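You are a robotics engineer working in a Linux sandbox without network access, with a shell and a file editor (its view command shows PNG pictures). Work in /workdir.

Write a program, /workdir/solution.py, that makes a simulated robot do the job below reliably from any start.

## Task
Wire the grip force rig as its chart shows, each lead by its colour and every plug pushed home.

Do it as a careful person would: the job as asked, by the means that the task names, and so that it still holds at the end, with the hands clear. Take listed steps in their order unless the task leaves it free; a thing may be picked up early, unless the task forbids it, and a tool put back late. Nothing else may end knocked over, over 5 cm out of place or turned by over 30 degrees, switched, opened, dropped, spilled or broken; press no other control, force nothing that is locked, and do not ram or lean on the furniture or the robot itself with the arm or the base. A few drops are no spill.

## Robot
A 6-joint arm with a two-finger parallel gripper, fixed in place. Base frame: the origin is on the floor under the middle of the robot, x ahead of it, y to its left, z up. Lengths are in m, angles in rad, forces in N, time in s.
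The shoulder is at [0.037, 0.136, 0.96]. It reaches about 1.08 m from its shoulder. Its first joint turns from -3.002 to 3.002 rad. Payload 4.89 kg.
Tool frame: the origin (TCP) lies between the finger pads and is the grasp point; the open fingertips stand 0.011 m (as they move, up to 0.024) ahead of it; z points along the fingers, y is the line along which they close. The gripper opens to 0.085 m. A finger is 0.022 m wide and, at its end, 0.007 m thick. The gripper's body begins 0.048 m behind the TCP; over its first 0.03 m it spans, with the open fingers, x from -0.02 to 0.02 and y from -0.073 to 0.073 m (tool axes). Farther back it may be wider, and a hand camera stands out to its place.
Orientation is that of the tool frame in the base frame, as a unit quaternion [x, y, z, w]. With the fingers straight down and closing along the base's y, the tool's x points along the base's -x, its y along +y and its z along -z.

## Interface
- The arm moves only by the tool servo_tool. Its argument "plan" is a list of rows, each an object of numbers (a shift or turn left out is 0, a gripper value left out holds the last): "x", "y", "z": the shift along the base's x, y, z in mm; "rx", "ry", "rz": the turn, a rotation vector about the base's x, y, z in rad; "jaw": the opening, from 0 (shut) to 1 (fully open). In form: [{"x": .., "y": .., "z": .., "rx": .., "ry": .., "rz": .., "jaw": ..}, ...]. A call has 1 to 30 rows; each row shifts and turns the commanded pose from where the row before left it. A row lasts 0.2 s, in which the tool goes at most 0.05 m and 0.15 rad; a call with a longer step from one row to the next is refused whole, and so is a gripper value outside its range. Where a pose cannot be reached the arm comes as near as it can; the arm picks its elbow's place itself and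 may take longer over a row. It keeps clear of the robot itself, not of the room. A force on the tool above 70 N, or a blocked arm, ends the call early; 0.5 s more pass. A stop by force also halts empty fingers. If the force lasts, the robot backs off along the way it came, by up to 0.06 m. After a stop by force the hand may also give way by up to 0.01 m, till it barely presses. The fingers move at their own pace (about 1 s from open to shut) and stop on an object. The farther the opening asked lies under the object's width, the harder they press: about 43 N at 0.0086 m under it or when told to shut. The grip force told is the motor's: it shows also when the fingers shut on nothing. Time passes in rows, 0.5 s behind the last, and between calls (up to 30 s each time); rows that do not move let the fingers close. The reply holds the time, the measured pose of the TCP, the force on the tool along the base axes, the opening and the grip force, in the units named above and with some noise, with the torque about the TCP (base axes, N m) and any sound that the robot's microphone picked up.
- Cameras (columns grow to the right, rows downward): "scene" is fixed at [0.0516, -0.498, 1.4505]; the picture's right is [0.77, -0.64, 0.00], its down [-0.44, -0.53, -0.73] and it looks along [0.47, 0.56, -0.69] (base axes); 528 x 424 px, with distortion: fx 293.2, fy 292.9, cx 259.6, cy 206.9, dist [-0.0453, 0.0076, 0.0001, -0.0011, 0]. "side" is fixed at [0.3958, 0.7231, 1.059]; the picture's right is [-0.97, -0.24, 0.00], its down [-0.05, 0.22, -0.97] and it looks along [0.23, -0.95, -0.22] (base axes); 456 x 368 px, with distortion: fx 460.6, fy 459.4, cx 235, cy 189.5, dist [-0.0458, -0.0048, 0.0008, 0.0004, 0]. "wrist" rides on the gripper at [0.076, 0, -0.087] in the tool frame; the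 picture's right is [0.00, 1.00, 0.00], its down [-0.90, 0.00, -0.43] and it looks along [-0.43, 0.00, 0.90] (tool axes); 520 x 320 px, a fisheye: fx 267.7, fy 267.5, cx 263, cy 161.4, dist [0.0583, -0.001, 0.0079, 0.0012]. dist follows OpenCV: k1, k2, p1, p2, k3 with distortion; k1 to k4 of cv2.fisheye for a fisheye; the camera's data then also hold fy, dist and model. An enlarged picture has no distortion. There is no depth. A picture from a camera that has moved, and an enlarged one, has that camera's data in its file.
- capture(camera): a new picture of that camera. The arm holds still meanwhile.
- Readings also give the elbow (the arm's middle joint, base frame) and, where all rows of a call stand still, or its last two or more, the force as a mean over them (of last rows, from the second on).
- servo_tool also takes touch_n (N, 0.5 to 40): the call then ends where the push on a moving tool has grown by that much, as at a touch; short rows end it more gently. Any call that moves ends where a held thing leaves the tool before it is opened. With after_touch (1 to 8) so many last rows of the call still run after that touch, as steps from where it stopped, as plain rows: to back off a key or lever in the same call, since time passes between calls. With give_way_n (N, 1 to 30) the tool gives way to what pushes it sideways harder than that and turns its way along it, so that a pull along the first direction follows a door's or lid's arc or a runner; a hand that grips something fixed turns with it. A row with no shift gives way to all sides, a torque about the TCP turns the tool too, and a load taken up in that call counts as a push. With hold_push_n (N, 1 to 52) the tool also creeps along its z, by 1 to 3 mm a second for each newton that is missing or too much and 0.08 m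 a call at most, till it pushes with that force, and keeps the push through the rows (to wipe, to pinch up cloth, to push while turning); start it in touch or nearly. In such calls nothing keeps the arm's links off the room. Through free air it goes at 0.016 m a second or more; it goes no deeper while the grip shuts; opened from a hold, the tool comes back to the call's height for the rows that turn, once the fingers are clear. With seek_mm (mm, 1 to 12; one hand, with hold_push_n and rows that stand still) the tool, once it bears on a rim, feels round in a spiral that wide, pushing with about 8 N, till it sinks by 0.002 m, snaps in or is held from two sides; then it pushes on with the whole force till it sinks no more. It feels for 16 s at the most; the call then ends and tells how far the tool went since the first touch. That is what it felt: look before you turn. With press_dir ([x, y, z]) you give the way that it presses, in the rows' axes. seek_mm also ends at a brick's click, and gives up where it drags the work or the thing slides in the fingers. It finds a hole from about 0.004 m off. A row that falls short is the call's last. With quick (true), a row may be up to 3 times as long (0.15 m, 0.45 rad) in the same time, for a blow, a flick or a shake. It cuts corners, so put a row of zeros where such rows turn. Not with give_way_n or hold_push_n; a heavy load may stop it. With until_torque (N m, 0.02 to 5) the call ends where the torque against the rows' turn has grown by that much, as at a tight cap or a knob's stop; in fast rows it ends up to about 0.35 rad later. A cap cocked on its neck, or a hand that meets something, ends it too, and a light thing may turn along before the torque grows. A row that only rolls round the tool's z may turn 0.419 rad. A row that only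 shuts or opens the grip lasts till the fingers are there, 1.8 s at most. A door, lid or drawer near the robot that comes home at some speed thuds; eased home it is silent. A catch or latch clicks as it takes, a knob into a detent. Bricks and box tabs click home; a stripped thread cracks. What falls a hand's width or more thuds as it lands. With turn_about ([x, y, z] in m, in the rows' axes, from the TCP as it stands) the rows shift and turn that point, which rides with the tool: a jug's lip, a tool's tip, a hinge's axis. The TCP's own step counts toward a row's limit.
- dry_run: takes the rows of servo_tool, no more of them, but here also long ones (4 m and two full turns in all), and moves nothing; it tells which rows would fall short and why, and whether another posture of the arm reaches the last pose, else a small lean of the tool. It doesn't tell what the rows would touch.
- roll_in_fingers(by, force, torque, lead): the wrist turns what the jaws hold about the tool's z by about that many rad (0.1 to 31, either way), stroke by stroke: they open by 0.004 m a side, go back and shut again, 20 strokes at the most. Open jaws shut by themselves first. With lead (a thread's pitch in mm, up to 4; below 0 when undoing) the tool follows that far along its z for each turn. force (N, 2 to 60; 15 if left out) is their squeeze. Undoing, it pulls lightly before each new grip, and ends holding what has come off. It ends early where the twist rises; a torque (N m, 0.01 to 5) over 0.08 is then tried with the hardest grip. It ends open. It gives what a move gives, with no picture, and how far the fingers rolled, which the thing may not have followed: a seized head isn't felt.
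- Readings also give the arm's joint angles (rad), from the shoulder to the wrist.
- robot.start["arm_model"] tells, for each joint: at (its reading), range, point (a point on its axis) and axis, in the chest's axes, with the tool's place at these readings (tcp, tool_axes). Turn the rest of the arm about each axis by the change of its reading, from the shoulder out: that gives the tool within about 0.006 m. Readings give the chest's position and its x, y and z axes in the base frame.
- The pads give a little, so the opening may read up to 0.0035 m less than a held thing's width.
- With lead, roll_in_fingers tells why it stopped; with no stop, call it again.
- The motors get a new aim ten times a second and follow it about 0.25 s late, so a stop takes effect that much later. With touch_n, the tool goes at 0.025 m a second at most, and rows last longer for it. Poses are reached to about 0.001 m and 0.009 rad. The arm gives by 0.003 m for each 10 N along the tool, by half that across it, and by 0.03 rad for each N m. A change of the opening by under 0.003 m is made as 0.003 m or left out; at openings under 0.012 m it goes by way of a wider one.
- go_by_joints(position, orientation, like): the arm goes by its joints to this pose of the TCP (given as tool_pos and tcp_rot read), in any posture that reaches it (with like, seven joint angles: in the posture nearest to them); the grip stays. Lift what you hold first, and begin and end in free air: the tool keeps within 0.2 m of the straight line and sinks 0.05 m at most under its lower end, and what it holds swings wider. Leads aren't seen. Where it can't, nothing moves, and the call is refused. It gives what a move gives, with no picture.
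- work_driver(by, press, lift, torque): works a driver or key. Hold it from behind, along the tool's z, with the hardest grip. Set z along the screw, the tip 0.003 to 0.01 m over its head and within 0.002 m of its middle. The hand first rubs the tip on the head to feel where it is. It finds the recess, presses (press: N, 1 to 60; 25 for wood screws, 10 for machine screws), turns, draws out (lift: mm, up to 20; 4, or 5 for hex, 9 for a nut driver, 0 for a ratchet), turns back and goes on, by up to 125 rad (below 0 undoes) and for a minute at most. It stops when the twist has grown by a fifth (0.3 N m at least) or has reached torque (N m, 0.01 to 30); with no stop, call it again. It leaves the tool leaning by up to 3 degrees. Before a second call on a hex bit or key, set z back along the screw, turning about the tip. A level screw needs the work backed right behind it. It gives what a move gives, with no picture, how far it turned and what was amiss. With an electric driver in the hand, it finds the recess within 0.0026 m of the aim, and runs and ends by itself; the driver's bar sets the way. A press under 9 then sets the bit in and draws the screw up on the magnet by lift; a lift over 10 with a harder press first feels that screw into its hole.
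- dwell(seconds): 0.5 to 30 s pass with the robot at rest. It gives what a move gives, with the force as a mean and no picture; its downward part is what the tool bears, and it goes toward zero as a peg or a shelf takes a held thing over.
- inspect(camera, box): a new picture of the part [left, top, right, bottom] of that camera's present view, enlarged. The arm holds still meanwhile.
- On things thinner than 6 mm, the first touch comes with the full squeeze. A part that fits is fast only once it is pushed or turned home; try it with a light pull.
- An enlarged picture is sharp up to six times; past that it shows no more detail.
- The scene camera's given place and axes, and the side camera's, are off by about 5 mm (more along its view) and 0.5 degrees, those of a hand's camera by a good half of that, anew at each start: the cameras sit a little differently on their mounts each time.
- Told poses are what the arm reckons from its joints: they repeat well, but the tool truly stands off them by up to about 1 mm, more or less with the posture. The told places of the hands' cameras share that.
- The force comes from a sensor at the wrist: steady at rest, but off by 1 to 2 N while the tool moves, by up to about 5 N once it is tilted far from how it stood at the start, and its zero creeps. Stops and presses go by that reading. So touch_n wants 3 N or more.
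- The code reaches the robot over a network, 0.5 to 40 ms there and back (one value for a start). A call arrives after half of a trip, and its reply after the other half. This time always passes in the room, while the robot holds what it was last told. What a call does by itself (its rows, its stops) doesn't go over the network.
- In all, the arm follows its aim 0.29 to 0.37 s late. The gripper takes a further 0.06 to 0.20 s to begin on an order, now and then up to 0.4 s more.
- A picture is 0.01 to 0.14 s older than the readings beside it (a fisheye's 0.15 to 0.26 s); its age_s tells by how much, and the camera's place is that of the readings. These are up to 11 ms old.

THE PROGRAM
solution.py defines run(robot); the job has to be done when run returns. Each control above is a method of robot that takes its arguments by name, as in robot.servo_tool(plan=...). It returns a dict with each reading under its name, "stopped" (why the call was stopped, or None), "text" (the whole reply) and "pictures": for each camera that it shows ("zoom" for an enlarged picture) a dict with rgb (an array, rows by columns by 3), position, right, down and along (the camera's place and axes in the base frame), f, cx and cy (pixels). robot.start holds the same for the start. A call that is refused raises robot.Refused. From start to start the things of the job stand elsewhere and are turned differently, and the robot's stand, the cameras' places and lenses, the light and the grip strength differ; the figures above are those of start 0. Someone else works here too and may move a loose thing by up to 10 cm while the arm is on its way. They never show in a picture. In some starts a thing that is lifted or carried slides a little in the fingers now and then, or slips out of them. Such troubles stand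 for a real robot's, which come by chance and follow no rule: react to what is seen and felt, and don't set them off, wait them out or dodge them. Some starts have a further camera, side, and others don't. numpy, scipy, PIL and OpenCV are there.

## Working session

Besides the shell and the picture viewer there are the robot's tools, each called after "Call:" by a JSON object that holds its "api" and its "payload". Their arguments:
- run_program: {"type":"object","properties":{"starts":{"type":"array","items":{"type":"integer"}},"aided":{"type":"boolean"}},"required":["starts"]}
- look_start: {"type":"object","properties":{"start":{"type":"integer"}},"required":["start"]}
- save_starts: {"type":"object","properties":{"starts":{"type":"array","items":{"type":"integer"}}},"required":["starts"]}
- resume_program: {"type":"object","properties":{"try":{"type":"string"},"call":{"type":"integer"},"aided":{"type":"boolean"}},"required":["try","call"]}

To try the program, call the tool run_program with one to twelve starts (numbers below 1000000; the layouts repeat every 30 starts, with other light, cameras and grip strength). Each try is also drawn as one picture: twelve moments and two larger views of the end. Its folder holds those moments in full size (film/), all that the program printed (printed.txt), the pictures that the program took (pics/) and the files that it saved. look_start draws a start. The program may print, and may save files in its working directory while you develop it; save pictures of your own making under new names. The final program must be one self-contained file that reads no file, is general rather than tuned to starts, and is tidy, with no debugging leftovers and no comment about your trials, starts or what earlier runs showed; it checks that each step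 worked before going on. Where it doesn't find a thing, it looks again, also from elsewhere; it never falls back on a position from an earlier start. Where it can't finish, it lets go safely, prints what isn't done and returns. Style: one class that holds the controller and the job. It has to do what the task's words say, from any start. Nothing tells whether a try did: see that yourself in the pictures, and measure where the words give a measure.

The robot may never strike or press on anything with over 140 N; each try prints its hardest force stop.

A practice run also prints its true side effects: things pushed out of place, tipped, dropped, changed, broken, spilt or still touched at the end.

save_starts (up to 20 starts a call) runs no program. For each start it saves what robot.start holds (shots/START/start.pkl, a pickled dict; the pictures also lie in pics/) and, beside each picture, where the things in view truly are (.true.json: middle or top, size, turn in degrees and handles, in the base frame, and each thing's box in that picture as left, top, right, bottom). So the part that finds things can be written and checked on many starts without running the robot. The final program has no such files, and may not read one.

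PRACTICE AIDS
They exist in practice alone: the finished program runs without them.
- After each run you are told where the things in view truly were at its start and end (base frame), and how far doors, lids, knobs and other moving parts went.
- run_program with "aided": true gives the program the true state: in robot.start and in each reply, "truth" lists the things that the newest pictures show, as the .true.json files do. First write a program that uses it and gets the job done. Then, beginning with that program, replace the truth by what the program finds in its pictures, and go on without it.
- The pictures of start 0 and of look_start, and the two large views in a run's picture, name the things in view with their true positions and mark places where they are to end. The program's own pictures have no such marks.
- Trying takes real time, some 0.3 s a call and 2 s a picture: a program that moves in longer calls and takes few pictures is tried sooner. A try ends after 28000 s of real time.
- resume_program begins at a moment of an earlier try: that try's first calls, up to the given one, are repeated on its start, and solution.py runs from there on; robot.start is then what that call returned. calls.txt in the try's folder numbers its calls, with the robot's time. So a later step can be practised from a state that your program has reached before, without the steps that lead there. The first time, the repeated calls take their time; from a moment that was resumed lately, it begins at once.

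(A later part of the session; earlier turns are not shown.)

```bash
cd /workdir && ls && cat build.sh && wc -l src/* && diff -r src old/src019 | head -100
```

```text
build.sh
old
pics
runs
shots
solution.py
src
start0
tmp
cat src/p1.py src/p2.py src/p3.py src/p4.py src/c1.py src/c2.py src/${1:-d1}.py > solution.py; cat src/p1.py src/p2.py src/p3.py src/p4.py > tmp/lib.py; python -c "import solution"
  229 src/c1.py
  302 src/c2.py
  102 src/d1.py
  135 src/d2.py
  144 src/d3.py
    4 src/f1.py
  297 src/p1.py
  142 src/p2.py
  154 src/p3.py
   37 src/p4.py
 1546 total
diff -r src/p4.py old/src019/p4.py
25,27c25,27
< def held_edges(view, middle, yaw, shape, roll):
<     """How well a held plug's top shows at that roll, and how far ahead of its middle its rear bevel and front do."""
<     step, ahead = 0.0001, heading(yaw)
---
> def held_edges(view, top_middle, yaw, shape):
>     """How far ahead of their expected middle the rear bevel and the front of a held plug's top show."""
>     step = 0.0001
29,30c29
<     across, upward = Rotation.from_rotvec(roll * ahead).apply([leftward(yaw), UP])
<     image, _, _ = rectify(view, middle + shape.height / 2 * upward, across, ahead,
---
>     image, _, _ = rectify(view, top_middle, leftward(yaw), heading(yaw),
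37c36
<     return merit.max(), aheads[list(np.unravel_index(merit.argmax(), merit.shape))]
---
>     return aheads[list(np.unravel_index(merit.argmax(), merit.shape))]
```

```bash
cd /workdir && cat src/p1.py src/p2.py
```

```text
"""Wires the grip force rig: reads the chart, finds sockets and plugs, and pushes each plug home."""
from functools import lru_cache
from itertools import product
from types import SimpleNamespace

import cv2
import numpy as np
from numpy.lib.stride_tricks import sliding_window_view
from scipy.ndimage import map_coordinates
from scipy.optimize import least_squares
from scipy.spatial.transform import Rotation

UP = np.array([0.0, 0.0, 1.0])
FULL_OPENING = 0.085
FINGER_REACH = 0.0238       # nearly shut fingertips, ahead of the TCP
FINGER_WIDTH = 0.022
PAD_REACH = 0.019           # where the pads bear on a plug, ahead of the TCP
ARM_ROOT = np.array([0.06, 0.0, 0.96])      # on the first joint's axis, level with the shoulder
ARM_LENGTH = 0.817          # upper arm and forearm
WRIST_LINKS = (0.134, 0.1, 0.242)           # out of the arm's plane, on to the tool's axis, on to the TCP

# The rig, from its left end as the robot faces it.
SOCKET_AT = np.array([0.0, 0.110, 0.215, 0.265, 0.315, 0.365, 0.460, 0.550, 0.604, 0.697])
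SOCKET_KIND = ["barrel", "flat", "barrel", "flat", "jack", "square", "jack", "square", "jack", "jack"]
HOLE_SIZE = {"barrel": (0.0066, 0.0066), "flat": (0.0134, 0.0057), "square": (0.0132, 0.0091),
             "jack": (0.0046, 0.0046)}
SOCKET_HEIGHT = 0.039       # over the table
RAIL_OUT = 0.009            # the rail under the boxes stands out this far
MARKER_AT = np.array([0.110, 0.460, 0.697])     # the teal, purple and orange boxes
MARKER_HUE = ((156, 200, 0.38), (245, 300, 0.25), (14, 36, 0.68))   # hue range and least saturation


# ---------------------------------------------------------------- geometry

def heading(yaw):
    return np.array([np.cos(yaw), np.sin(yaw), 0.0])


def leftward(yaw):
    return np.array([-np.sin(yaw), np.cos(yaw), 0.0])


def wrap(angle):
    return (angle + np.pi) % (2 * np.pi) - np.pi


def hand_turn(yaw, pitch=0.0):
    """Fingers down and closing across the heading; a positive pitch swings them toward the heading."""
    return Rotation.from_euler("ZY", [yaw, np.pi - pitch])


def arm_bearing(place):
    """The yaw of the arm's plane when the wrist is over that place."""
    x, y, _ = place - ARM_ROOT
    return np.arctan2(y, x) - np.arcsin(min(WRIST_LINKS[0] / np.hypot(x, y), 1))


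def reach_to_spare(place, yaw, pitch):
    """How much further the arm could be stretched when the tool has that pose."""
    aside, link, tool = WRIST_LINKS
    fingers = hand_turn(yaw, pitch).apply(UP)
    wrist = place - tool * fingers
    across = leftward(arm_bearing(wrist))
    outward = np.cross(fingers, across)
    return ARM_LENGTH - np.linalg.norm(wrist - ARM_ROOT - aside * across - link * outward / np.linalg.norm(outward))


def within_reach(place, yaw, pitch):
    """The place, drawn in toward the robot as far as the arm needs."""
    for share in np.linspace(1, 0.5, 250):
        nearer = place * np.array([share, share, 1])
        if reach_to_spare(nearer, yaw, pitch) > 0.002:
            break
    return nearer


def tcp_for(point, yaw, lean):
    """The TCP's place when the pads are over a point and the lowest corner of the fingers is level with it."""
    return (point + (FINGER_REACH * np.cos(lean) + FINGER_WIDTH / 2 * np.sin(lean)) * UP
            - PAD_REACH * np.sin(lean) * heading(yaw))


def least_lean(*stops):
    """The least pitch of the hand with which the fingers reach all these (point, yaw); None if none will do."""
    for lean in span(0, 0.5, 0.05):
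        if all(reach_to_spare(tcp_for(point, yaw, lean), yaw, lean) > 0.008 for point, yaw in stops):
            return lean
    return None


def servo_row(shift=(0, 0, 0), twist=(0, 0, 0), opening=None):
    row = dict(zip(("x", "y", "z", "rx", "ry", "rz"), map(float, [*np.multiply(shift, 1000), *twist])))
    return row if opening is None else {**row, "jaw": float(min(opening / FULL_OPENING, 1))}


def as_view(picture, mount_error, hand_open=False):
    """A picture with its camera, corrected by a small turn and shift in the camera's own axes."""
    axes = np.array([picture["right"], picture["down"], picture["along"]], float)
    return SimpleNamespace(
        picture=picture, rgb=picture.get("rgb"), hand_open=hand_open,
        axes=Rotation.from_rotvec(mount_error[:3]).as_matrix() @ axes,
        position=np.asarray(picture["position"], float) + mount_error[3:] @ axes,
        focal=np.array([picture["f"], picture.get("fy", picture["f"])]),
        centre=np.array([picture["cx"], picture["cy"]]),
        fisheye=np.asarray(picture["dist"]) if picture.get("model") == "fisheye" else None)


def project(view, points):
    local = (np.asarray(points) - view.position) @ view.axes.T
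    if view.fisheye is None:
        return view.centre + view.focal * local[..., :2] / np.maximum(local[..., 2:], 1e-6)
    radius = np.linalg.norm(local[..., :2], axis=-1, keepdims=True) + 1e-12
    angle = np.arctan2(radius, local[..., 2:])
    bent = angle * np.polyval([*view.fisheye[::-1], 1.0], angle ** 2)
    return view.centre + view.focal * local[..., :2] / radius * bent


def rectify(view, origin, u_axis, v_axis, us, vs):
    """The picture as it falls on a plane (columns us, rows vs), and where that is seen clear of the hand."""
    points = origin + us[None, :, None] * u_axis + vs[:, None, None] * v_axis
    pixels = project(view, points).astype(np.float32)
    image = cv2.remap(view.rgb.astype(np.float32), pixels[..., 0], pixels[..., 1], cv2.INTER_LINEAR,
                      borderMode=cv2.BORDER_REPLICATE)
    height, width = view.rgb.shape[:2]
    inside = np.all((pixels >= 0) & (pixels <= [width - 1, height - 1]), axis=-1)
    local = (points - view.position) @ view.axes.T
    return image, inside, local[..., 1] < 0.06 * local[..., 2]


def span(low, high, step):
    return low + step * np.arange(int(round((high - low) / step)) + 1)


# ---------------------------------------------------------------- the rig and its chart

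def marker_rows(rgb, strictness):
    """Pixel places of teal, purple and orange patches that stand in one row, the longest row first."""
    unlettered = cv2.morphologyEx(cv2.GaussianBlur(rgb, (0, 0), 0.7), cv2.MORPH_OPEN, np.ones((9, 9), np.uint8))
    hsv = cv2.cvtColor(unlettered.astype(np.float32) / 255, cv2.COLOR_RGB2HSV)
    patches = []
    for low, high, saturation in MARKER_HUE:
        mask = (hsv[..., 0] > low) & (hsv[..., 0] < high) & (hsv[..., 2] > 0.1)
        mask &= hsv[..., 1] > strictness * saturation
        mask = cv2.morphologyEx(mask.astype(np.uint8), cv2.MORPH_CLOSE, np.ones((7, 7), np.uint8))
        mask = cv2.morphologyEx(mask, cv2.MORPH_OPEN, np.ones((5, 5), np.uint8))
        hulls = [cv2.convexHull(c) for c in cv2.findContours(mask, cv2.RETR_EXTERNAL, cv2.CHAIN_APPROX_NONE)[0]]
        found = []
        for hull in sorted(hulls, key=cv2.contourArea, reverse=True)[:4]:
            m = cv2.moments(hull)
            found.append(SimpleNamespace(at=np.array([m["m10"], m["m01"]]) / m["m00"], size=np.sqrt(m["m00"]),
                                         outline=hull[:, 0].astype(float)))
        patches.append(found)
    rows = []
    for row in product(*patches):
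        line, inner = row[2].at - row[0].at, row[1].at - row[0].at
        length = np.linalg.norm(line)
        share = inner @ line / length ** 2
        if (0.42 < share < 0.75 and np.linalg.norm(inner - share * line) < 0.07 * length
                and all(0.07 < patch.size / length < 0.24 for patch in row)):
            rows.append((length, row))
    return [row for _, row in sorted(rows, key=lambda entry: -entry[0])]


def any_marker_rows(rgb):
    return marker_rows(rgb, 1.0)[:2] + marker_rows(rgb, 0.6)[:2]


def socket_places(rig):
    """The mouths of the sockets; a rig is the place of the first mouth and the heading into it."""
    return rig[:3] - SOCKET_AT[:, None] * leftward(rig[3])


def on_rig(rig, spot, height):
    """The points at that height over the table, for spots given along the rig and out from its face."""
    spot = np.asarray(spot, float)
    return (rig[:3] - spot[..., :1] * leftward(rig[3]) - spot[..., 1:] * heading(rig[3])
            + (height - SOCKET_HEIGHT) * UP)


def spot_of(rig, points):
    return (rig[:3] - points) @ np.array([leftward(rig[3]), heading(rig[3])]).T


def rig_from_markers(sightings):
    """The rig's rough place from views of its three coloured boxes."""
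    def misfit(rig):
        middles = rig[:3] - MARKER_AT[:, None] * leftward(rig[3]) + 0.03 * heading(rig[3]) + 0.003 * UP
        return np.ravel([project(view, middles) - [patch.at for patch in row] for view, row in sightings])

    view = sightings[0][0]
    yaw = np.arctan2(view.axes[2, 1], view.axes[2, 0])
    guess = view.position + 0.4 * view.axes[2] - 0.2 * UP + 0.35 * leftward(yaw)
    fit = least_squares(misfit, [*guess, yaw])
    return fit.x if abs(fit.fun).max() < 12 else None


def hole_template(kind, step):
    us, vs = np.meshgrid(span(-0.0105, 0.0105, step), span(-0.009, 0.009, step))
    width, height = HOLE_SIZE[kind]
    if kind in ("barrel", "jack"):
        hole = np.hypot(us, vs) < width / 2
    else:
        hole = (abs(us) < width / 2) & (abs(vs) < height / 2)
    return cv2.GaussianBlur((~hole).astype(np.float32), (0, 0), 0.0005 / step)


def hole_scores(view, mouth, yaw, kind, reach, step):
    """How well a hole of that kind fits at each shift (rightward, downward) from the expected mouth."""
    image, inside, clear = rectify(view, mouth, -leftward(yaw), -UP, span(-reach - 0.0105, reach + 0.0105, step),
                                   span(-reach - 0.009, reach + 0.009, step))
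    template = hole_template(kind, step)
    scores = cv2.matchTemplate(image.mean(axis=2), template, cv2.TM_CCOEFF_NORMED)
    hidden = cv2.matchTemplate((~(inside & clear)).astype(np.float32), np.ones_like(template), cv2.TM_CCORR)
    return np.where(hidden > 0.5, 0.0, scores)


def hole_middle(view, mouth, yaw, kind, slack=0.0015):
    """The middle of the dark hole near that mouth, on the face's plane; None if no such hole shows."""
    step = 0.0001
    width, height = HOLE_SIZE[kind]
    us = span(-width / 2 - slack - 0.001, width / 2 + slack + 0.001, step)
    vs = span(-height / 2 - slack - 0.001, height / 2 + slack + 0.001, step)
    image, inside, _ = rectify(view, mouth, -leftward(yaw), -UP, us, vs)
    grey = cv2.GaussianBlur(image.mean(axis=2), (0, 0), 1.5)
    dark, light = np.percentile(grey, [4, 75])
    count, _, stats, middles = cv2.connectedComponentsWithStats((grey < 0.6 * dark + 0.4 * light).astype(np.uint8))
    if not inside.all() or light < 1.5 * dark:
        return None
    for (left, top, wide, high, _), (column, row) in zip(stats[1:count], middles[1:count]):
        framed = left > 0 and top > 0 and left + wide < len(us) and top + high < len(vs)
        if framed and abs(wide * step - width) < 0.0014 and abs(high * step - height) < 0.0014:
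            return mouth - (us[0] + column * step) * leftward(yaw) - (vs[0] + row * step) * UP
    return None


def sight_sockets(view, rig, reach):
    """The pixel of each socket that shows, by its number."""
    step = 0.0005
    mouths = socket_places(rig)
    scores = np.array([hole_scores(view, mouth, rig[3], kind, reach, step)
                       for mouth, kind in zip(mouths, SOCKET_KIND)])
    loose = np.ones((9, 13), np.uint8)
    agreed = sum(cv2.dilate(np.maximum(score, 0) ** 3, loose) for score in scores.astype(np.float32))
    agreed = cv2.GaussianBlur(agreed, (0, 0), 2)
    near = cv2.dilate((agreed == agreed.max()).astype(np.uint8), loose, iterations=2)
    pixels = {}
    for number, score in enumerate(scores * near):
        if score.max() > 0.6:
            row, column = np.unravel_index(score.argmax(), score.shape)
            rough = mouths[number] - (column * step - reach) * leftward(rig[3]) - (row * step - reach) * UP
            middle = hole_middle(view, rough, rig[3], SOCKET_KIND[number])
            if middle is not None:
                pixels[number] = project(view, middle)
    return pixels


def fit_rig(sightings, rig, height_doubt=0.1):
    """The rig's place and the hand camera's mounting error that best explain all sightings of sockets."""
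    def misfit(values):
        mouths = socket_places(values[:4])
        parts = [(values[:4] - rig) / [0.1, 0.1, height_doubt, 0.2], values[4:7] / 0.01, values[7:] / 0.004]
        for picture, pixels in sightings:
            view, seen = as_view(picture, values[4:]), mouths[list(pixels)]
            metres = np.linalg.norm(seen - view.position, axis=1, keepdims=True) / view.focal
            parts.append(((project(view, seen) - list(pixels.values())) * metres).ravel() / 0.0003)
        return np.concatenate(parts)

    fit = least_squares(misfit, [*rig, *np.zeros(6)], loss="soft_l1", x_scale=0.001)
    return fit.x[:4], fit.x[4:], 0.0003 * np.sqrt(np.mean(fit.fun[10:] ** 2))


def ink_colour(ratio):
    """The lead colour that a printed patch stands for, from its ratio to the paper."""
    red, green, blue = ratio
    if max(ratio) > 1.6 * min(ratio) and max(ratio) > 0.45:
        return "blue" if blue > red else "yellow" if green > 0.6 * red else "red"
    return "black" if np.mean(ratio) < 0.45 else "grey"


def chart_wiring(rgb, row):
    """The colour of the plug drawn under each socket, from left to right; None if the chart is not legible."""
    teal, _, orange = row
    along = orange.at - teal.at
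    below = np.array([-along[1], along[0]]) / np.linalg.norm(along)
    feet = [patch.at + below * np.percentile((patch.outline - patch.at) @ below, 100) for patch in (teal, orange)]
    shares = np.linspace(-0.34, 1.1, 720)[:, None]
    sizes = teal.size + shares * (orange.size - teal.size)
    lines = np.array([feet[0] + shares * (feet[1] - feet[0]) + below * sizes * depth
                      for depth in (0.12, 0.15, 0.18)], np.float32)
    strip = cv2.remap(rgb.astype(np.float32), lines[..., 0], lines[..., 1], cv2.INTER_LINEAR).mean(axis=0)
    ratio = strip / np.percentile(strip, 75, axis=0)
    edges = np.flatnonzero(np.diff((ratio.min(axis=1) < 0.82).astype(int), prepend=0, append=0)).reshape(-1, 2)
    runs = [(first, last) for first, last in edges if first > 0 and last < len(strip) and 8 < last - first < 32]
    wiring = [ink_colour(np.median(ratio[first + 3:last - 3], axis=0)) for first, last in runs]
    if len(wiring) != len(SOCKET_AT) or any(wiring.count(colour) != 2 for colour in wiring):
        return None
    return wiring


# ---------------------------------------------------------------- leads on the table
# A spot is a place on the table, along the rig and out from its face; an angle is 0 toward the rig, leftward positive.

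COLOURS = ("black", "grey", "red", "blue", "yellow")
PLUGS = {   # the body's width and height and the length and width of the pin in front of it
    "barrel": SimpleNamespace(width=0.013, height=0.012, pin=0.0095, pin_width=0.0055),
    "flat": SimpleNamespace(width=0.017, height=0.010, pin=0.009, pin_width=0.012),
    "square": SimpleNamespace(width=0.015, height=0.013, pin=0.013, pin_width=0.012),
    "jack": SimpleNamespace(width=0.012, height=0.012, pin=0.014, pin_width=0.0035)}
BODY_LENGTH = 0.030
SLEEVE_LENGTH = 0.009
CORD_WIDTH = 0.005
MAP_HEIGHT = 0.009          # top views are drawn on the plane this far over the table
MAP_STEP = 0.001
PLUG_ANGLES = np.radians(np.arange(-180, 180, 3))


def ramp(values, low, high):
    return np.clip((values - low) / (high - low), 0, 1)


def local_median(values):
    """The median over some six centimetres round each pixel, of values that lie near their overall median."""
    middle = np.median(values)
    coarse = cv2.resize(values - middle, None, fx=0.5, fy=0.5, interpolation=cv2.INTER_AREA)
    gain = 120 / np.clip(np.percentile(abs(coarse), 90), 0.2, None)
    coarse = cv2.medianBlur(np.clip(128.5 + gain * coarse, 0, 255).astype(np.uint8), 31).astype(np.float32)
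    return middle + (cv2.resize(cv2.GaussianBlur(coarse, (0, 0), 1.5), values.shape[::-1]) - 128) / gain


def tints(image):
    """Lightness, lack of green, and red over blue, as logarithms: shade changes only the first."""
    red, green, blue = np.moveaxis(np.log(image + 4), -1, 0)
    return (red + green + blue) / 3, (red + blue) / 2 - green, red - blue


def colour_shares(image):
    """How much each pixel of a top view looks like each lead colour, judged against the table round it."""
    channels = tints(cv2.GaussianBlur(image, (0, 0), 0.5))
    grounds = [local_median(channel) for channel in channels]
    light, ungreen, warm = (channel - ground for channel, ground in zip(channels, grounds))
    table = ramp(-grounds[1], 0.04, 0.08)
    red = ramp(ungreen, 0.25, 0.45) * ramp(warm, 0.2, 0.5)
    blue = ramp(-warm, 0.3, 0.6)
    yellow = ramp(warm, 0.45, 0.8) * ramp(-ungreen, -0.05, 0.05)
    plain = ramp(cv2.GaussianBlur(ungreen, (0, 0), 0.5), 0.035, 0.085) * ramp(-abs(warm), -0.3, -0.18)
    black = np.maximum(plain * ramp(-light, 0.15, 0.3), ramp(-light, 0.75, 0.95) * ramp(-abs(warm), -0.3, -0.18))
    grey = plain * ramp(light, -0.3, -0.15)
    return {colour: share * table for colour, share in zip(COLOURS, (black, grey, red, blue, yellow))}


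def spots_round(spot, angle, ahead, left):
    """The spots that lie so far ahead and to the left of a spot, for something that points at that angle."""
    ahead, left = np.broadcast_arrays(ahead, left)
    return spot + np.stack([left * -np.cos(angle) - ahead * np.sin(angle),
                            left * np.sin(angle) - ahead * np.cos(angle)], axis=-1)


def sample(top, layer, spots):
    """A layer of a top view at those spots; nought outside it."""
    cells = (np.asarray(spots) - top.corner) / MAP_STEP
    return map_coordinates(layer, [cells[..., 1], cells[..., 0]], order=1)


def top_view(views, rig, low, high, seated, height=MAP_HEIGHT):
    """The leads on the table between two spots, each part as the view from most nearly above shows it.

    The seated plugs, given as their colours by socket, are left out.
    """
    alongs, outs = span(low[0], high[0], MAP_STEP), span(max(low[1], 0.0), high[1], MAP_STEP)
    spots = np.stack(np.meshgrid(alongs, outs), axis=-1)
    top = SimpleNamespace(corner=spots[0, 0], spots=spots, seen=np.zeros(spots.shape[:2], np.float32),
                          shares={colour: np.zeros(spots.shape[:2], np.float32) for colour in COLOURS})
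    nearest = np.full(spots.shape[:2], np.inf)
    for view in views:
        image, inside, clear = rectify(view, on_rig(rig, (0, 0), height), -leftward(rig[3]), -heading(rig[3]),
                                       alongs, outs)
        inside &= (clear | view.hand_open) & (outs[:, None] > RAIL_OUT + 0.002)
        if not inside.any():
            continue
        image[~inside] = np.median(image[inside], axis=0)
        eye = spot_of(rig, view.position)
        drop = view.position[2] - on_rig(rig, eye, height)[2]
        at_sockets = eye + (spots - eye) * (1 - (SOCKET_HEIGHT - height) / drop)
        shares = colour_shares(image)
        for socket, colour in seated.items():
            shares[colour] *= (abs(at_sockets[..., 0] - SOCKET_AT[socket]) > 0.012) | (at_sockets[..., 1] > 0.036)
        distance = np.where(inside, np.linalg.norm(spots - eye, axis=-1), np.inf)
        better = distance < nearest
        nearest[better] = distance[better]
        for colour in COLOURS:
            top.shares[colour][better] = shares[colour][better]
    top.seen[np.isfinite(nearest)] = 1
    top.things = {colour: cv2.morphologyEx(share, cv2.MORPH_OPEN, np.ones((3, 3), np.uint8))
                  for colour, share in top.shares.items()}
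    top.clutter = np.maximum.reduce(list(top.things.values()))
    top.bulky = np.maximum.reduce([cv2.morphologyEx(share, cv2.MORPH_OPEN, np.ones((7, 7), np.uint8))
                                   for share in top.shares.values()])
    return top


@lru_cache(maxsize=None)
def plug_templates(kind):
    """For each angle, weights that sum to one on a plug whose body's middle is at their centre."""
    shape, angles = PLUGS[kind], PLUG_ANGLES[:, None, None]
    columns, rows = np.meshgrid(span(-0.034, 0.034, MAP_STEP), span(-0.034, 0.034, MAP_STEP))
    ahead = -rows * np.cos(angles) - columns * np.sin(angles)
    aside = abs(rows * np.sin(angles) - columns * np.cos(angles))

    def box(rear, front, half_width):
        return np.clip(np.minimum.reduce([ahead - rear, front - ahead, half_width - aside]) / MAP_STEP + 0.5, 0, 1)

    half = BODY_LENGTH / 2
    solid = np.maximum(box(-half, half, shape.width / 2), box(-half - SLEEVE_LENGTH - 0.005, 0, 0.0025))
    unsure = np.maximum(box(0, half + shape.pin, shape.pin_width / 2), box(-0.04, 0, 0.0042))
    empty = box(-half - 0.012, half + shape.pin + 0.003, shape.width / 2 + 0.004) * (1 - solid) * (1 - unsure)
    solid, empty = (part / part.sum(axis=(1, 2), keepdims=True) for part in (solid, empty))
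    return (solid - empty).astype(np.float32)


def find_plugs(top, colour, kind):
    """The places where a plug of that colour and kind shows in a top view, the likeliest first."""
    templates, reach = plug_templates(kind), 9
    size = templates.shape[1]
    windows = sliding_window_view(np.pad(top.shares[colour], reach + size // 2), (size, size))
    bulk = cv2.GaussianBlur(top.shares[colour], (0, 0), 4, borderType=cv2.BORDER_CONSTANT)
    found = []
    while bulk.max() > 0.5 and len(found) < 16:
        row, column = np.unravel_index(bulk.argmax(), bulk.shape)
        cv2.circle(bulk, (int(column), int(row)), 16, 0.0, -1)
        near = windows[row:row + 2 * reach + 1, column:column + 2 * reach + 1]
        scores = np.tensordot(near, templates, axes=([2, 3], [1, 2]))
        down, right, turn = np.unravel_index(scores.argmax(), scores.shape)
        found.append(SimpleNamespace(colour=colour, kind=kind, score=scores.max(), angle=PLUG_ANGLES[turn],
                                     spot=top.spots[row, column] + MAP_STEP * (np.array([right, down]) - reach)))
    plugs = []
    for plug in sorted(found, key=lambda plug: -plug.score):
        if plug.score > 0.5 and all(np.linalg.norm(plug.spot - other.spot) > 0.014 for other in plugs):
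            plugs.append(plug)
    return plugs
```

```bash
cd /workdir && cat src/p3.py src/p4.py
```

```text
# ---------------------------------------------------------------- where to take hold and where to lay down

GRIP_BEHIND_FRONT = (0.0205, 0.019, 0.0225, 0.0245)     # grips that keep the hand off the boxes as a plug goes home
GRIP_PLAY = 0.008           # how much wider than a thing the fingers come down
CARRY_HEIGHT = 0.085        # of the TCP over the table
CLEAR_HEIGHT = 0.11         # the fingers pass over the boxes
FREE_HEIGHT = 0.21          # no plugged cord reaches the hand


def grip_at(spot, angle, to_plug, shape=None, crowded=False, run_up=0.0, back_out=0.0):
    """A grip on a plug of that shape, or else on its cord, so far from the plug's middle."""
    width, height = (shape.width, shape.height) if shape else (CORD_WIDTH, 0.0027)
    return SimpleNamespace(spot=spot, angle=angle, to_plug=to_plug, by_cord=shape is None, width=width, height=height,
                           crowded=crowded, run_up=run_up, back_out=back_out)


def area_in(top, layer, spot, angle, ahead, left):
    """Square millimetres of a layer within two spans ahead of and to the left of a spot."""
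    spots = spots_round(spot, angle, span(*ahead, MAP_STEP)[:, None], span(*left, MAP_STEP))
    return sample(top, layer, spots).sum()


def under_fingers(top, layer, spot, angle, width, run_up=0.0):
    inner, outer = width / 2 + 0.002, (width + GRIP_PLAY) / 2 + 0.008
    length = (-FINGER_WIDTH / 2 - 0.001 - run_up, FINGER_WIDTH / 2 + 0.001)
    return max(area_in(top, layer, spot, angle, length, side) for side in ((inner, outer), (-outer, -inner)))


def things_of(top, colours):
    return np.maximum.reduce([np.zeros_like(top.seen)] + [top.things[colour] for colour in colours])


def hand_fits(spot, angle, width, seated):
    """Whether the hand can stand on that spot clear of the boxes and of the plugs in their sockets."""
    half = (width + GRIP_PLAY) / 2
    for deep, wide, plug_out in ((0.022, half + 0.027, BODY_LENGTH + SLEEVE_LENGTH), (0.017, half + 0.043, BODY_LENGTH)):
        hand = spots_round(spot, angle, span(-deep, deep, 0.002)[:, None], span(-wide, wide, 0.002)).reshape(-1, 2)
        by_plug = (abs(hand[:, :1] - SOCKET_AT[list(seated)]) < 0.01).any(axis=1)
        if np.any(hand[:, 1] < np.where(by_plug, plug_out + 0.002, 0.002)):
            return False
    return True


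def run_up_to(top, hanging, spot, angle, width, seated):
    """How far behind a spot the fingers must come down to slide in under hanging cords; None if they cannot."""
    half = (width + GRIP_PLAY) / 2 + 0.009
    for run_up in span(0, 0.08, 0.005):
        landing = spots_round(spot, angle, -run_up, 0)
        if not hand_fits(landing, angle, width, seated) or under_fingers(top, top.bulky, spot, angle, width, run_up) > 12:
            return None
        if area_in(top, hanging, landing, angle, (-0.015, 0.016), (-half, half)) < 12:
            return run_up
    return None


def way_back_is_free(top, hanging, spot, angle, width, start, end, seated):
    half = (width + GRIP_PLAY) / 2 + 0.009
    return (hand_fits(spots_round(spot, angle, -end, 0), angle, width, seated)
            and area_in(top, hanging, spot, angle, (-end - 0.015, -start), (-half, half)) < 12)


def body_grip(top, plug, seated):
    """A grip on the plug's body that will do for pushing it home, or None.

    The cords of seated plugs hang in the air, unless this lead lies on them; the others lie on the table.
    """
    width, others = PLUGS[plug.kind].width, set(COLOURS) - {plug.colour}
    hung = {colour for colour in others & set(seated.values()) if not lies_under(top, colour, plug.colour)}
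    hanging, lying = things_of(top, hung), things_of(top, others - hung)
    if area_in(top, lying, plug.spot, plug.angle, (-0.018, 0.012), (0.001 - width / 2, width / 2 - 0.001)) > 30:
        return None
    lying, crossing = (np.maximum(layer, top.things[plug.colour]) for layer in (lying, hanging))
    beside, grips = width / 2 + np.array([0.002, 0.007]), []
    for behind in GRIP_BEHIND_FRONT:
        spot = spots_round(plug.spot, plug.angle, BODY_LENGTH / 2 - behind, 0)
        run_up = run_up_to(top, hanging, spot, plug.angle, width, seated)
        if run_up is not None:
            over_front = min(area_in(top, crossing, spot, plug.angle, (0, 0.034), side)
                             for side in (beside, -beside[::-1]))
            further = 0.028 * (run_up > 0 or over_front > 10)
            further *= way_back_is_free(top, hanging, spot, plug.angle, width, run_up, run_up + further, seated)
            crowded = under_fingers(top, lying, spot, plug.angle, width) > 10
            grips.append(grip_at(spot, plug.angle, behind - BODY_LENGTH / 2, PLUGS[plug.kind], crowded, run_up,
                                 run_up + further))
    return min(grips, key=lambda grip: (grip.crowded, grip.run_up > 0), default=None)


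def cord_course(top, plug):
    """Spots along the cord from the plug on, each with the angle back toward the plug."""
    spot, angle, course = spots_round(plug.spot, plug.angle, -BODY_LENGTH / 2 - SLEEVE_LENGTH, 0), plug.angle, []
    bends = np.linspace(-0.4, 0.4, 17)
    for _ in range(30):
        fits = [sample(top, top.shares[plug.colour], spots_round(spot, angle + bend, -span(0.003, 0.016, 0.001), 0))
                .mean() - 0.15 * abs(bend) for bend in bends]
        if max(fits) < 0.15:
            break
        angle = angle + bends[np.argmax(fits)]
        spot = spots_round(spot, angle, -0.005, 0)
        course.append((spot, angle))
    return course


def cord_grips(top, plug, seated):
    """Free places on the cord by which the plug can be drawn out, the nearest to it first."""
    foreign, grips = things_of(top, set(COLOURS) - {plug.colour}), []
    hanging = things_of(top, set(seated.values()) - {plug.colour})
    for spot, angle in cord_course(top, plug)[2:]:
        on_cord = area_in(top, top.shares[plug.colour], spot, angle, (-0.008, 0.008), (-0.002, 0.002)) > 40
        in_the_way = (under_fingers(top, top.clutter, spot, angle, CORD_WIDTH + 0.002)
                      + area_in(top, foreign, spot, angle, (-0.013, 0.013), (-0.005, 0.005)))
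        if on_cord and in_the_way < 12 and hand_fits(spot, angle, CORD_WIDTH, seated):
            back_out = 0.03 * way_back_is_free(top, hanging, spot, angle, CORD_WIDTH, 0, 0.03, seated)
            grips.append(grip_at(spot, angle, np.linalg.norm(plug.spot - spot), back_out=back_out))
    return grips


def past_fellow(plug, along):
    """How far a place along the rig is toward or past the lead's other plug, where the cord would cross itself."""
    return 0.0 if plug.fellow_at is None else np.maximum(0.07 - plug.side * (along - plug.fellow_at), 0)


def free_spot(top, plug, tethers):
    """An open spot near a plug to lay it on, within the reach of each tether (spot, length)."""
    mess = np.maximum(things_of(top, set(COLOURS) - {plug.colour}), 1 - top.seen)
    own = top.things[plug.colour] * (np.linalg.norm(top.spots - plug.spot, axis=-1) > 0.07)
    under_plug, under_hand = (np.sqrt(abs(cv2.blur(np.maximum(mess, 0.3 * own), size))) for size in ((28, 60), (60, 84)))
    way = top.spots - plug.spot
    cost = under_plug + 0.7 * under_hand + 1.7 * np.linalg.norm(way, axis=-1) + 4 * np.maximum(0.015 - way[..., 1], 0)
    cost += 10 * past_fellow(plug, top.spots[..., 0]) + ((top.spots[..., 1] < 0.095) | (top.spots[..., 1] > 0.2))
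    for anchor, length in tethers:
        cost += 20 * np.maximum(np.linalg.norm(top.spots - anchor, axis=-1) - length, 0)
    return top.spots[np.unravel_index(cost.argmin(), cost.shape)]


def lies_under(top, colour, other):
    """Whether the other lead lies across this one: it then joins two pieces that show of it."""
    own = cv2.dilate((top.shares[colour] > 0.5).astype(np.uint8), np.ones((2, 2), np.uint8))
    over = cv2.dilate((top.things[other] > 0.5).astype(np.uint8), np.ones((7, 7), np.uint8))
    apart, joined = (cv2.connectedComponents(mask)[1][top.things[colour] > 0.5] for mask in (own, own | over))
    large = np.bincount(apart)[apart] > 60
    return len(set(apart[large])) > len(set(joined[large]))


def shuts_in(socket, plug):
    """Whether a plug in that socket would leave the hand no room at this loose one."""
    spot = spots_round(plug.spot, plug.angle, -0.003, 0)
    return not hand_fits(spot, plug.angle, PLUGS[plug.kind].width, [socket])


def under_loop(plug, sockets):
    """Whether a lead that hangs between those sockets would pass over or round this loose plug."""
    return SOCKET_AT[sockets[0]] - 0.02 < plug.spot[0] < SOCKET_AT[sockets[1]] + 0.02 and plug.spot[1] < 0.16


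# ---------------------------------------------------------------- a plug in the fingers

TOP_LENGTH = 0.0285         # of the body's top, from the bright bevel at its rear to its front
MOST_PUSH = 50.0
ARM_STIFFNESS = 3300.0      # N for each m, along the push
MOST_GOES = 60
TOPPLING_ROLL = 0.95
SURVEY_SHIFTS = ((0.0, 0.0), (0.1, -0.06), (-0.1, -0.06), (0.15, 0.05), (-0.15, 0.05))


def standing_out(view, rig, socket, colour):
    """How far a plug stands out from its socket, seen from over its cord; None if no plug of that colour is there."""
    shape, mouth = PLUGS[SOCKET_KIND[socket]], np.array([SOCKET_AT[socket], 0.0])
    top = top_view([view], rig, mouth + (-0.05, 0.017), mouth + (0.05, 0.085), {}, SOCKET_HEIGHT - shape.height / 2)
    outs = span(0.019, 0.048, 0.0002)
    across = span(-shape.width / 2 - 0.003, shape.width / 2 + 0.003, MAP_STEP)
    widths = MAP_STEP * sample(top, top.shares[colour], spots_round(mouth, 0, -outs[:, None], across)).sum(axis=1)
    body = np.median(widths[:30])
    rear = np.argmax(widths[30:] < 0.75 * body)
    return outs[30 + rear] - BODY_LENGTH if body > 0.4 * shape.width and rear > 0 else None


def held_edges(view, middle, yaw, shape, roll):
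    """How well a held plug's top shows at that roll, and how far ahead of its middle its rear bevel and front do."""
    step, ahead = 0.0001, heading(yaw)
    aheads = span(-0.024, 0.024, step)
    across, upward = Rotation.from_rotvec(roll * ahead).apply([leftward(yaw), UP])
    image, _, _ = rectify(view, middle + shape.height / 2 * upward, across, ahead,
                          span(-shape.width / 2 + 0.002, shape.width / 2 - 0.002, 0.0002), aheads)
    slope = np.gradient(cv2.GaussianBlur(np.log(image + 12), (0, 0), 2.5), axis=0) / (step * 1000)
    dimming = -np.percentile(slope.max(axis=2) + slope.min(axis=2), 65, axis=1) / 2
    change = np.linalg.norm(slope, axis=2).mean(axis=1)
    excess = abs(aheads - aheads[:, None] - TOP_LENGTH)
    merit = np.outer(dimming + 0.02, np.sqrt(change)) * (excess < 0.0045) * (1 + 0.5 * (excess < 0.0006))
    return merit.max(), aheads[list(np.unravel_index(merit.argmax(), merit.shape))]
```

```bash
cd /workdir && cat src/c1.py
```

```text
class RigWirer:
    """Moves the arm, keeps what has been found out about the rig, and does the job."""

    def __init__(self, robot):
        self.robot = robot
        self.mount_error = np.zeros(6)
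        self.rig = None
        self.sightings = []
        self.wiring = None
        self.seated = {}
        self.setbacks = {colour: [] for colour in COLOURS}
        self.phantoms = []
        self.lean = 0.0
        self.take_reading(robot.start)
        self.roll_limit = robot.start["arm_model"]["range"][-1][1] - 0.06
        self.lens = {key: value for key, value in robot.start["pictures"]["wrist"].items() if key != "rgb"}
        self.picture_size = np.array(robot.start["pictures"]["wrist"]["rgb"].shape[1::-1])
        self.camera_offset = self.turn.inv().apply(self.lens["position"] - self.position)
        self.camera_axes = self.turn.inv().apply([self.lens[axis] for axis in ("right", "down", "along")])

    # ------------------------------------------------------------ the arm

    def take_reading(self, reply):
        self.reading = reply
        self.position = np.array(reply["tool_pos"], float)
        self.turn = Rotation.from_quat(reply["tcp_rot"])
        self.force = np.array(reply.get("mean force", reply["wrist_force"]), float)
        self.opening = reply["grip_width"]
        _, across, fingers = self.turn.as_matrix().T
        unwound = reply["joint angles"][0] - reply["joint angles"][-1]
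        self.yaw = unwound + wrap(np.arctan2(-across[0], across[1]) - unwound)
        self.pitch = np.arctan2(fingers @ heading(self.yaw), -fingers[2])

    def servo(self, rows, **options):
        self.take_reading(self.robot.servo_tool(plan=rows, **options))
        return self.reading["stopped"]

    def travel(self, *poses, step=0.035, opening=None, **options):
        """Goes through the poses (place, yaw, pitch) in straight lines; returns why it stopped early, or None."""
        place, turn = self.position, hand_turn(self.yaw, self.pitch)
        askew = (turn * self.turn.inv()).as_rotvec()
        count = int(np.linalg.norm(askew) / 0.1) + 1
        rows = [servo_row(twist=askew / count)] * count
        corners = [np.hstack(pose) for pose in ((place, self.yaw, self.pitch), *poses)]
        for start, end in zip(corners, corners[1:]):
            count = int(np.linalg.norm((end - start)[:3]) / step + np.linalg.norm((end - start)[3:]) / 0.125) + 1
            for pose in np.linspace(start, end, count + 1)[1:]:
                last_place, last_turn = place, turn
                place, turn = within_reach(pose[:3], *pose[3:]), hand_turn(*pose[3:])
                rows.append(servo_row(place - last_place, (turn * last_turn.inv()).as_rotvec(), opening))
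        rows += [servo_row()] * 2
        for first in range(0, len(rows), 30):
            stopped = self.servo(rows[first:first + 30], **options)
            if stopped:
                return stopped
        return None

    def settle(self, place, yaw):
        """Trims the measured pose to the one asked, as closely as the arm will."""
        for _ in range(3):
            askew = (hand_turn(yaw, self.lean) * self.turn.inv()).magnitude()
            if np.linalg.norm(place - self.position) < 0.0004 and askew < 0.007:
                break
            self.travel((place, yaw, self.lean))

    def set_opening(self, opening):
        self.servo([servo_row(opening=opening)] + [servo_row()] * 3)

    def creep(self, *stops, limit=4):
        """Goes slowly through the stops (place, yaw), and no further than a light touch."""
        return self.travel(*[(place, yaw, self.lean) for place, yaw in stops], step=0.005, touch_n=limit)

    def above(self, height):
        """The point straight over or under the TCP at that height over the table."""
        return on_rig(self.rig, spot_of(self.rig, self.position), height)

    def rise(self):
        """Goes straight up out of the cords' reach; a cord that has caught on the hand is given slack and shed."""
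        for out, swing in ((0.0, 0.0), (0.16, 0.0), (0.0, 1.2), (0.0, -1.2), (0.12, 0.0)):
            if not self.creep((self.above(FREE_HEIGHT), self.yaw)):
                return
            along = spot_of(self.rig, self.position)[0]
            self.creep((self.above(CLEAR_HEIGHT), self.yaw),
                       (on_rig(self.rig, (along, out), CLEAR_HEIGHT), self.rig[3] + swing), limit=7)
        raise RuntimeError("a cord is caught on the hand")

    def hand_yaw(self, angle, place):
        """The yaw for an angle on the table, within the wrist's range at that place."""
        bearing = arm_bearing(place)
        return bearing + np.clip(wrap(self.rig[3] + angle - bearing), -self.roll_limit, self.roll_limit)

    # ------------------------------------------------------------ the hand's camera

    def camera_pose(self, eye, yaw, pitch):
        """The tool's pose that puts the camera at that place."""
        return eye - hand_turn(yaw, pitch).apply(self.camera_offset), yaw, pitch

    def hover(self, spot, height, pitch, angle=0.0):
        """Opens the hand and takes the camera over a spot; the hand points at that angle if the arm reaches so."""
        eye = on_rig(self.rig, spot, height)
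        yaws = sorted(arm_bearing(eye) + span(-2.7, 2.7, 0.1), key=lambda yaw: abs(wrap(yaw - self.rig[3] - angle)))
        poses = [self.camera_pose(eye, yaw, pitch) for yaw in yaws]
        self.travel(max(poses, key=lambda pose: min(reach_to_spare(*pose), 0.004)), opening=FULL_OPENING)

    def look_at(self, point, radius, hand_open=False):
        """An enlarged view of what lies within the radius of a point, placed by the arm's own reading."""
        eye = {"position": self.position + self.turn.apply(self.camera_offset)}
        axes = dict(zip(("right", "down", "along"), self.turn.apply(self.camera_axes)))
        view = as_view({**self.lens, **axes, **eye}, self.mount_error)
        middle = np.clip(project(view, point), 8, self.picture_size - 8)
        half = view.focal[0] * np.arctan(radius / np.linalg.norm(point - view.position))
        half = np.minimum(half, np.minimum(middle, self.picture_size - middle))
        box = [int(round(edge)) for edge in (*(middle - half), *(middle + half))]
        picture = self.robot.inspect(camera="wrist", box=box)["pictures"]["zoom"]
        return as_view({**picture, **eye}, self.mount_error, hand_open)

    # ------------------------------------------------------------ the rig and its chart

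    def find_rig(self):
        """Looks over the table from one stand after another till the rig is found and measured."""
        glimpses = []
        for bearing, reach, height, pitch in ((0.2, 0.42, 1.16, 0.6), (-0.35, 0.48, 1.12, 0.6), (-0.1, 0.4, 1.2, 0.6),
                                              (-0.6, 0.4, 1.2, 0.6), (-0.2, 0.3, 1.25, 0.7), (0.7, 0.35, 1.2, 0.7)):
            self.travel(self.camera_pose(reach * heading(bearing) + height * UP, 0.4 * bearing - 0.1, pitch),
                        opening=FULL_OPENING)
            view = as_view(self.robot.capture(camera="wrist")["pictures"]["wrist"], self.mount_error)
            glimpses += [(view, row) for row in any_marker_rows(view.rgb)[:1]]
            if len(glimpses) >= 2 and glimpses[-1][0] is view:
                rough = rig_from_markers(glimpses[-2:])
                if rough is not None and self.measure_rig(rough):
                    return
        raise RuntimeError("the rig was not found")

    def measure_rig(self, rough):
        """Sights the sockets from several sides, which also shows how the camera sits on the hand."""
        self.rig, self.sightings = rough, []
        for along, swing, pitch, distance in ((0.35, 0.0, 0.6, 0.36), (0.6, 0.0, 0.45, 0.24), (0.55, -0.45, 0.3, 0.24),
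                                              (0.36, 0.45, 0.3, 0.24), (0.22, -0.45, 0.3, 0.24), (0.1, 0.0, 0.45, 0.24)):
            target, yaw = on_rig(self.rig, (along, 0), SOCKET_HEIGHT), self.rig[3] + swing
            slope = pitch + 0.36
            eye = target + distance * (np.cos(slope) * UP - np.sin(slope) * heading(yaw))
            self.travel(self.camera_pose(eye, yaw, pitch))
            view = self.look_at(target, 0.55 * distance)
            pixels = sight_sockets(view, self.rig, 0.012 if self.sightings else 0.035)
            if len(pixels) >= 2:
                self.sightings.append((view.picture, pixels))
                self.rig, self.mount_error, misfit = fit_rig(self.sightings, self.rig)
        if len(self.sightings) >= 4 and misfit < 0.001:
            return True
        self.rig, self.mount_error = None, np.zeros(6)
        return False

    def read_chart(self):
        """Reads which colour goes to which socket off the chart behind the rig."""
        for along, out, height in ((0.36, 0.2, 0.32), (0.2, 0.25, 0.3), (0.52, 0.25, 0.3), (0.36, 0.32, 0.36)):
            self.travel(self.camera_pose(on_rig(self.rig, (along, out), height), self.rig[3], 1.0),
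                        opening=FULL_OPENING)
            wide = self.look_at(on_rig(self.rig, (along, -0.35), 0.19), 0.36)
            for row in any_marker_rows(wide.rgb):
                ray = np.array([*(0.6 * row[0].at + 0.4 * row[2].at - wide.centre) / wide.focal, 1.0]) @ wide.axes
                spread = np.linalg.norm(row[2].at - row[0].at) / wide.focal[0]
                near = self.look_at(wide.position + ray, 0.85 * spread)
                for enlarged in any_marker_rows(near.rgb):
                    self.wiring = chart_wiring(near.rgb, enlarged)
                    if self.wiring:
                        return
        raise RuntimeError("the chart could not be read")

    def feel_table(self):
        """Touches a bare spot of the table, which fixes the heights that the pictures leave in doubt."""
        for _ in range(3):
            top = self.survey()
            room = cv2.distanceTransform(((top.clutter < 0.3) & (top.seen > 0)).astype(np.uint8), cv2.DIST_L2, 3)
            room[(top.spots[..., 1] < 0.06) | (top.spots[..., 1] > 0.2) | (abs(top.spots[..., 0] - 0.27) > 0.3)] = 0
            merit = np.minimum(room * MAP_STEP, 0.04) - 0.02 * abs(top.spots[..., 0] - SOCKET_AT.mean())
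            spot = top.spots[np.unravel_index(merit.argmax(), merit.shape)]
            self.travel((on_rig(self.rig, spot, CLEAR_HEIGHT), self.rig[3], 0),
                        (on_rig(self.rig, spot, FINGER_REACH + 0.025), self.rig[3], 0), opening=0.022)
            touched = self.creep((on_rig(self.rig, spot, FINGER_REACH - 0.012), self.rig[3]))
            table = self.position[2] - FINGER_REACH
            self.rise()
            if touched and abs(table + SOCKET_HEIGHT - self.rig[2]) < 0.009:
                self.rig[2] = table + SOCKET_HEIGHT
                self.rig, self.mount_error, _ = fit_rig(self.sightings, self.rig, 0.0002)
                return
        raise RuntimeError("the table was not felt where the rig stands")

    # ------------------------------------------------------------ finding the leads

    def survey(self, shift=(0.0, 0.0)):
        """A top view of the whole table in front of the rig."""
        stands = np.array([(0.05, 0.18), (0.35, 0.18), (0.65, 0.18)]) + shift
        views = []
        for stand in stands[::1 if spot_of(self.rig, self.position)[0] < 0.35 else -1]:
            self.hover(stand, 0.42, -0.08)
            views.append(self.look_at(on_rig(self.rig, stand, 0), 0.22))
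        return top_view(views, self.rig, (-0.15 + shift[0], 0), (0.85 + shift[0], 0.32), self.seated)

    def loose_plugs(self, top):
        """The loose plugs in a top view, each with the socket it is to go to and the grip it offers."""
        loose = []
        for colour in COLOURS:
            ends = self.sockets_of(colour)
            sockets = [socket for socket in ends if socket not in self.seated]
            plugs = [plug for plug in (find_plugs(top, colour, SOCKET_KIND[sockets[0]]) if sockets else [])
                     if not any(other.colour == colour and np.linalg.norm(other.spot - plug.spot) < 0.01
                                for other in self.phantoms)]
            plugs = sorted(plugs[:len(sockets)], key=lambda plug: plug.spot[0])
            if len(plugs) == 1:
                sockets.sort(key=lambda socket: abs(SOCKET_AT[socket] - plugs[0].spot[0]))
            for plug, socket in zip(plugs, sockets):
                fellows = [other.spot[0] for other in plugs if other is not plug]
                fellows += [SOCKET_AT[end] for end in ends if end in self.seated]
                plug.socket, plug.side = socket, -1 if socket == ends[0] else 1
                plug.grip, plug.fellow_at = body_grip(top, plug, self.seated), fellows[0] if fellows else None
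            loose += plugs
        return loose

    def look_closely(self, plug):
        """The plug and what lies round it, seen from straight over it; no plug if it is not there."""
        behind = spots_round(plug.spot, plug.angle, -0.02, 0)
        self.hover(behind, 0.215, -0.12, plug.angle)
        view = self.look_at(on_rig(self.rig, spots_round(behind, plug.angle, 0.012, 0), 0), 0.085, hand_open=True)
        top = top_view([view], self.rig, behind - 0.11, behind + 0.11, self.seated)
        near = [seen for seen in find_plugs(top, plug.colour, plug.kind)
                if np.linalg.norm(seen.spot - plug.spot) < 0.025]
        return (near[0] if near else None), top
```

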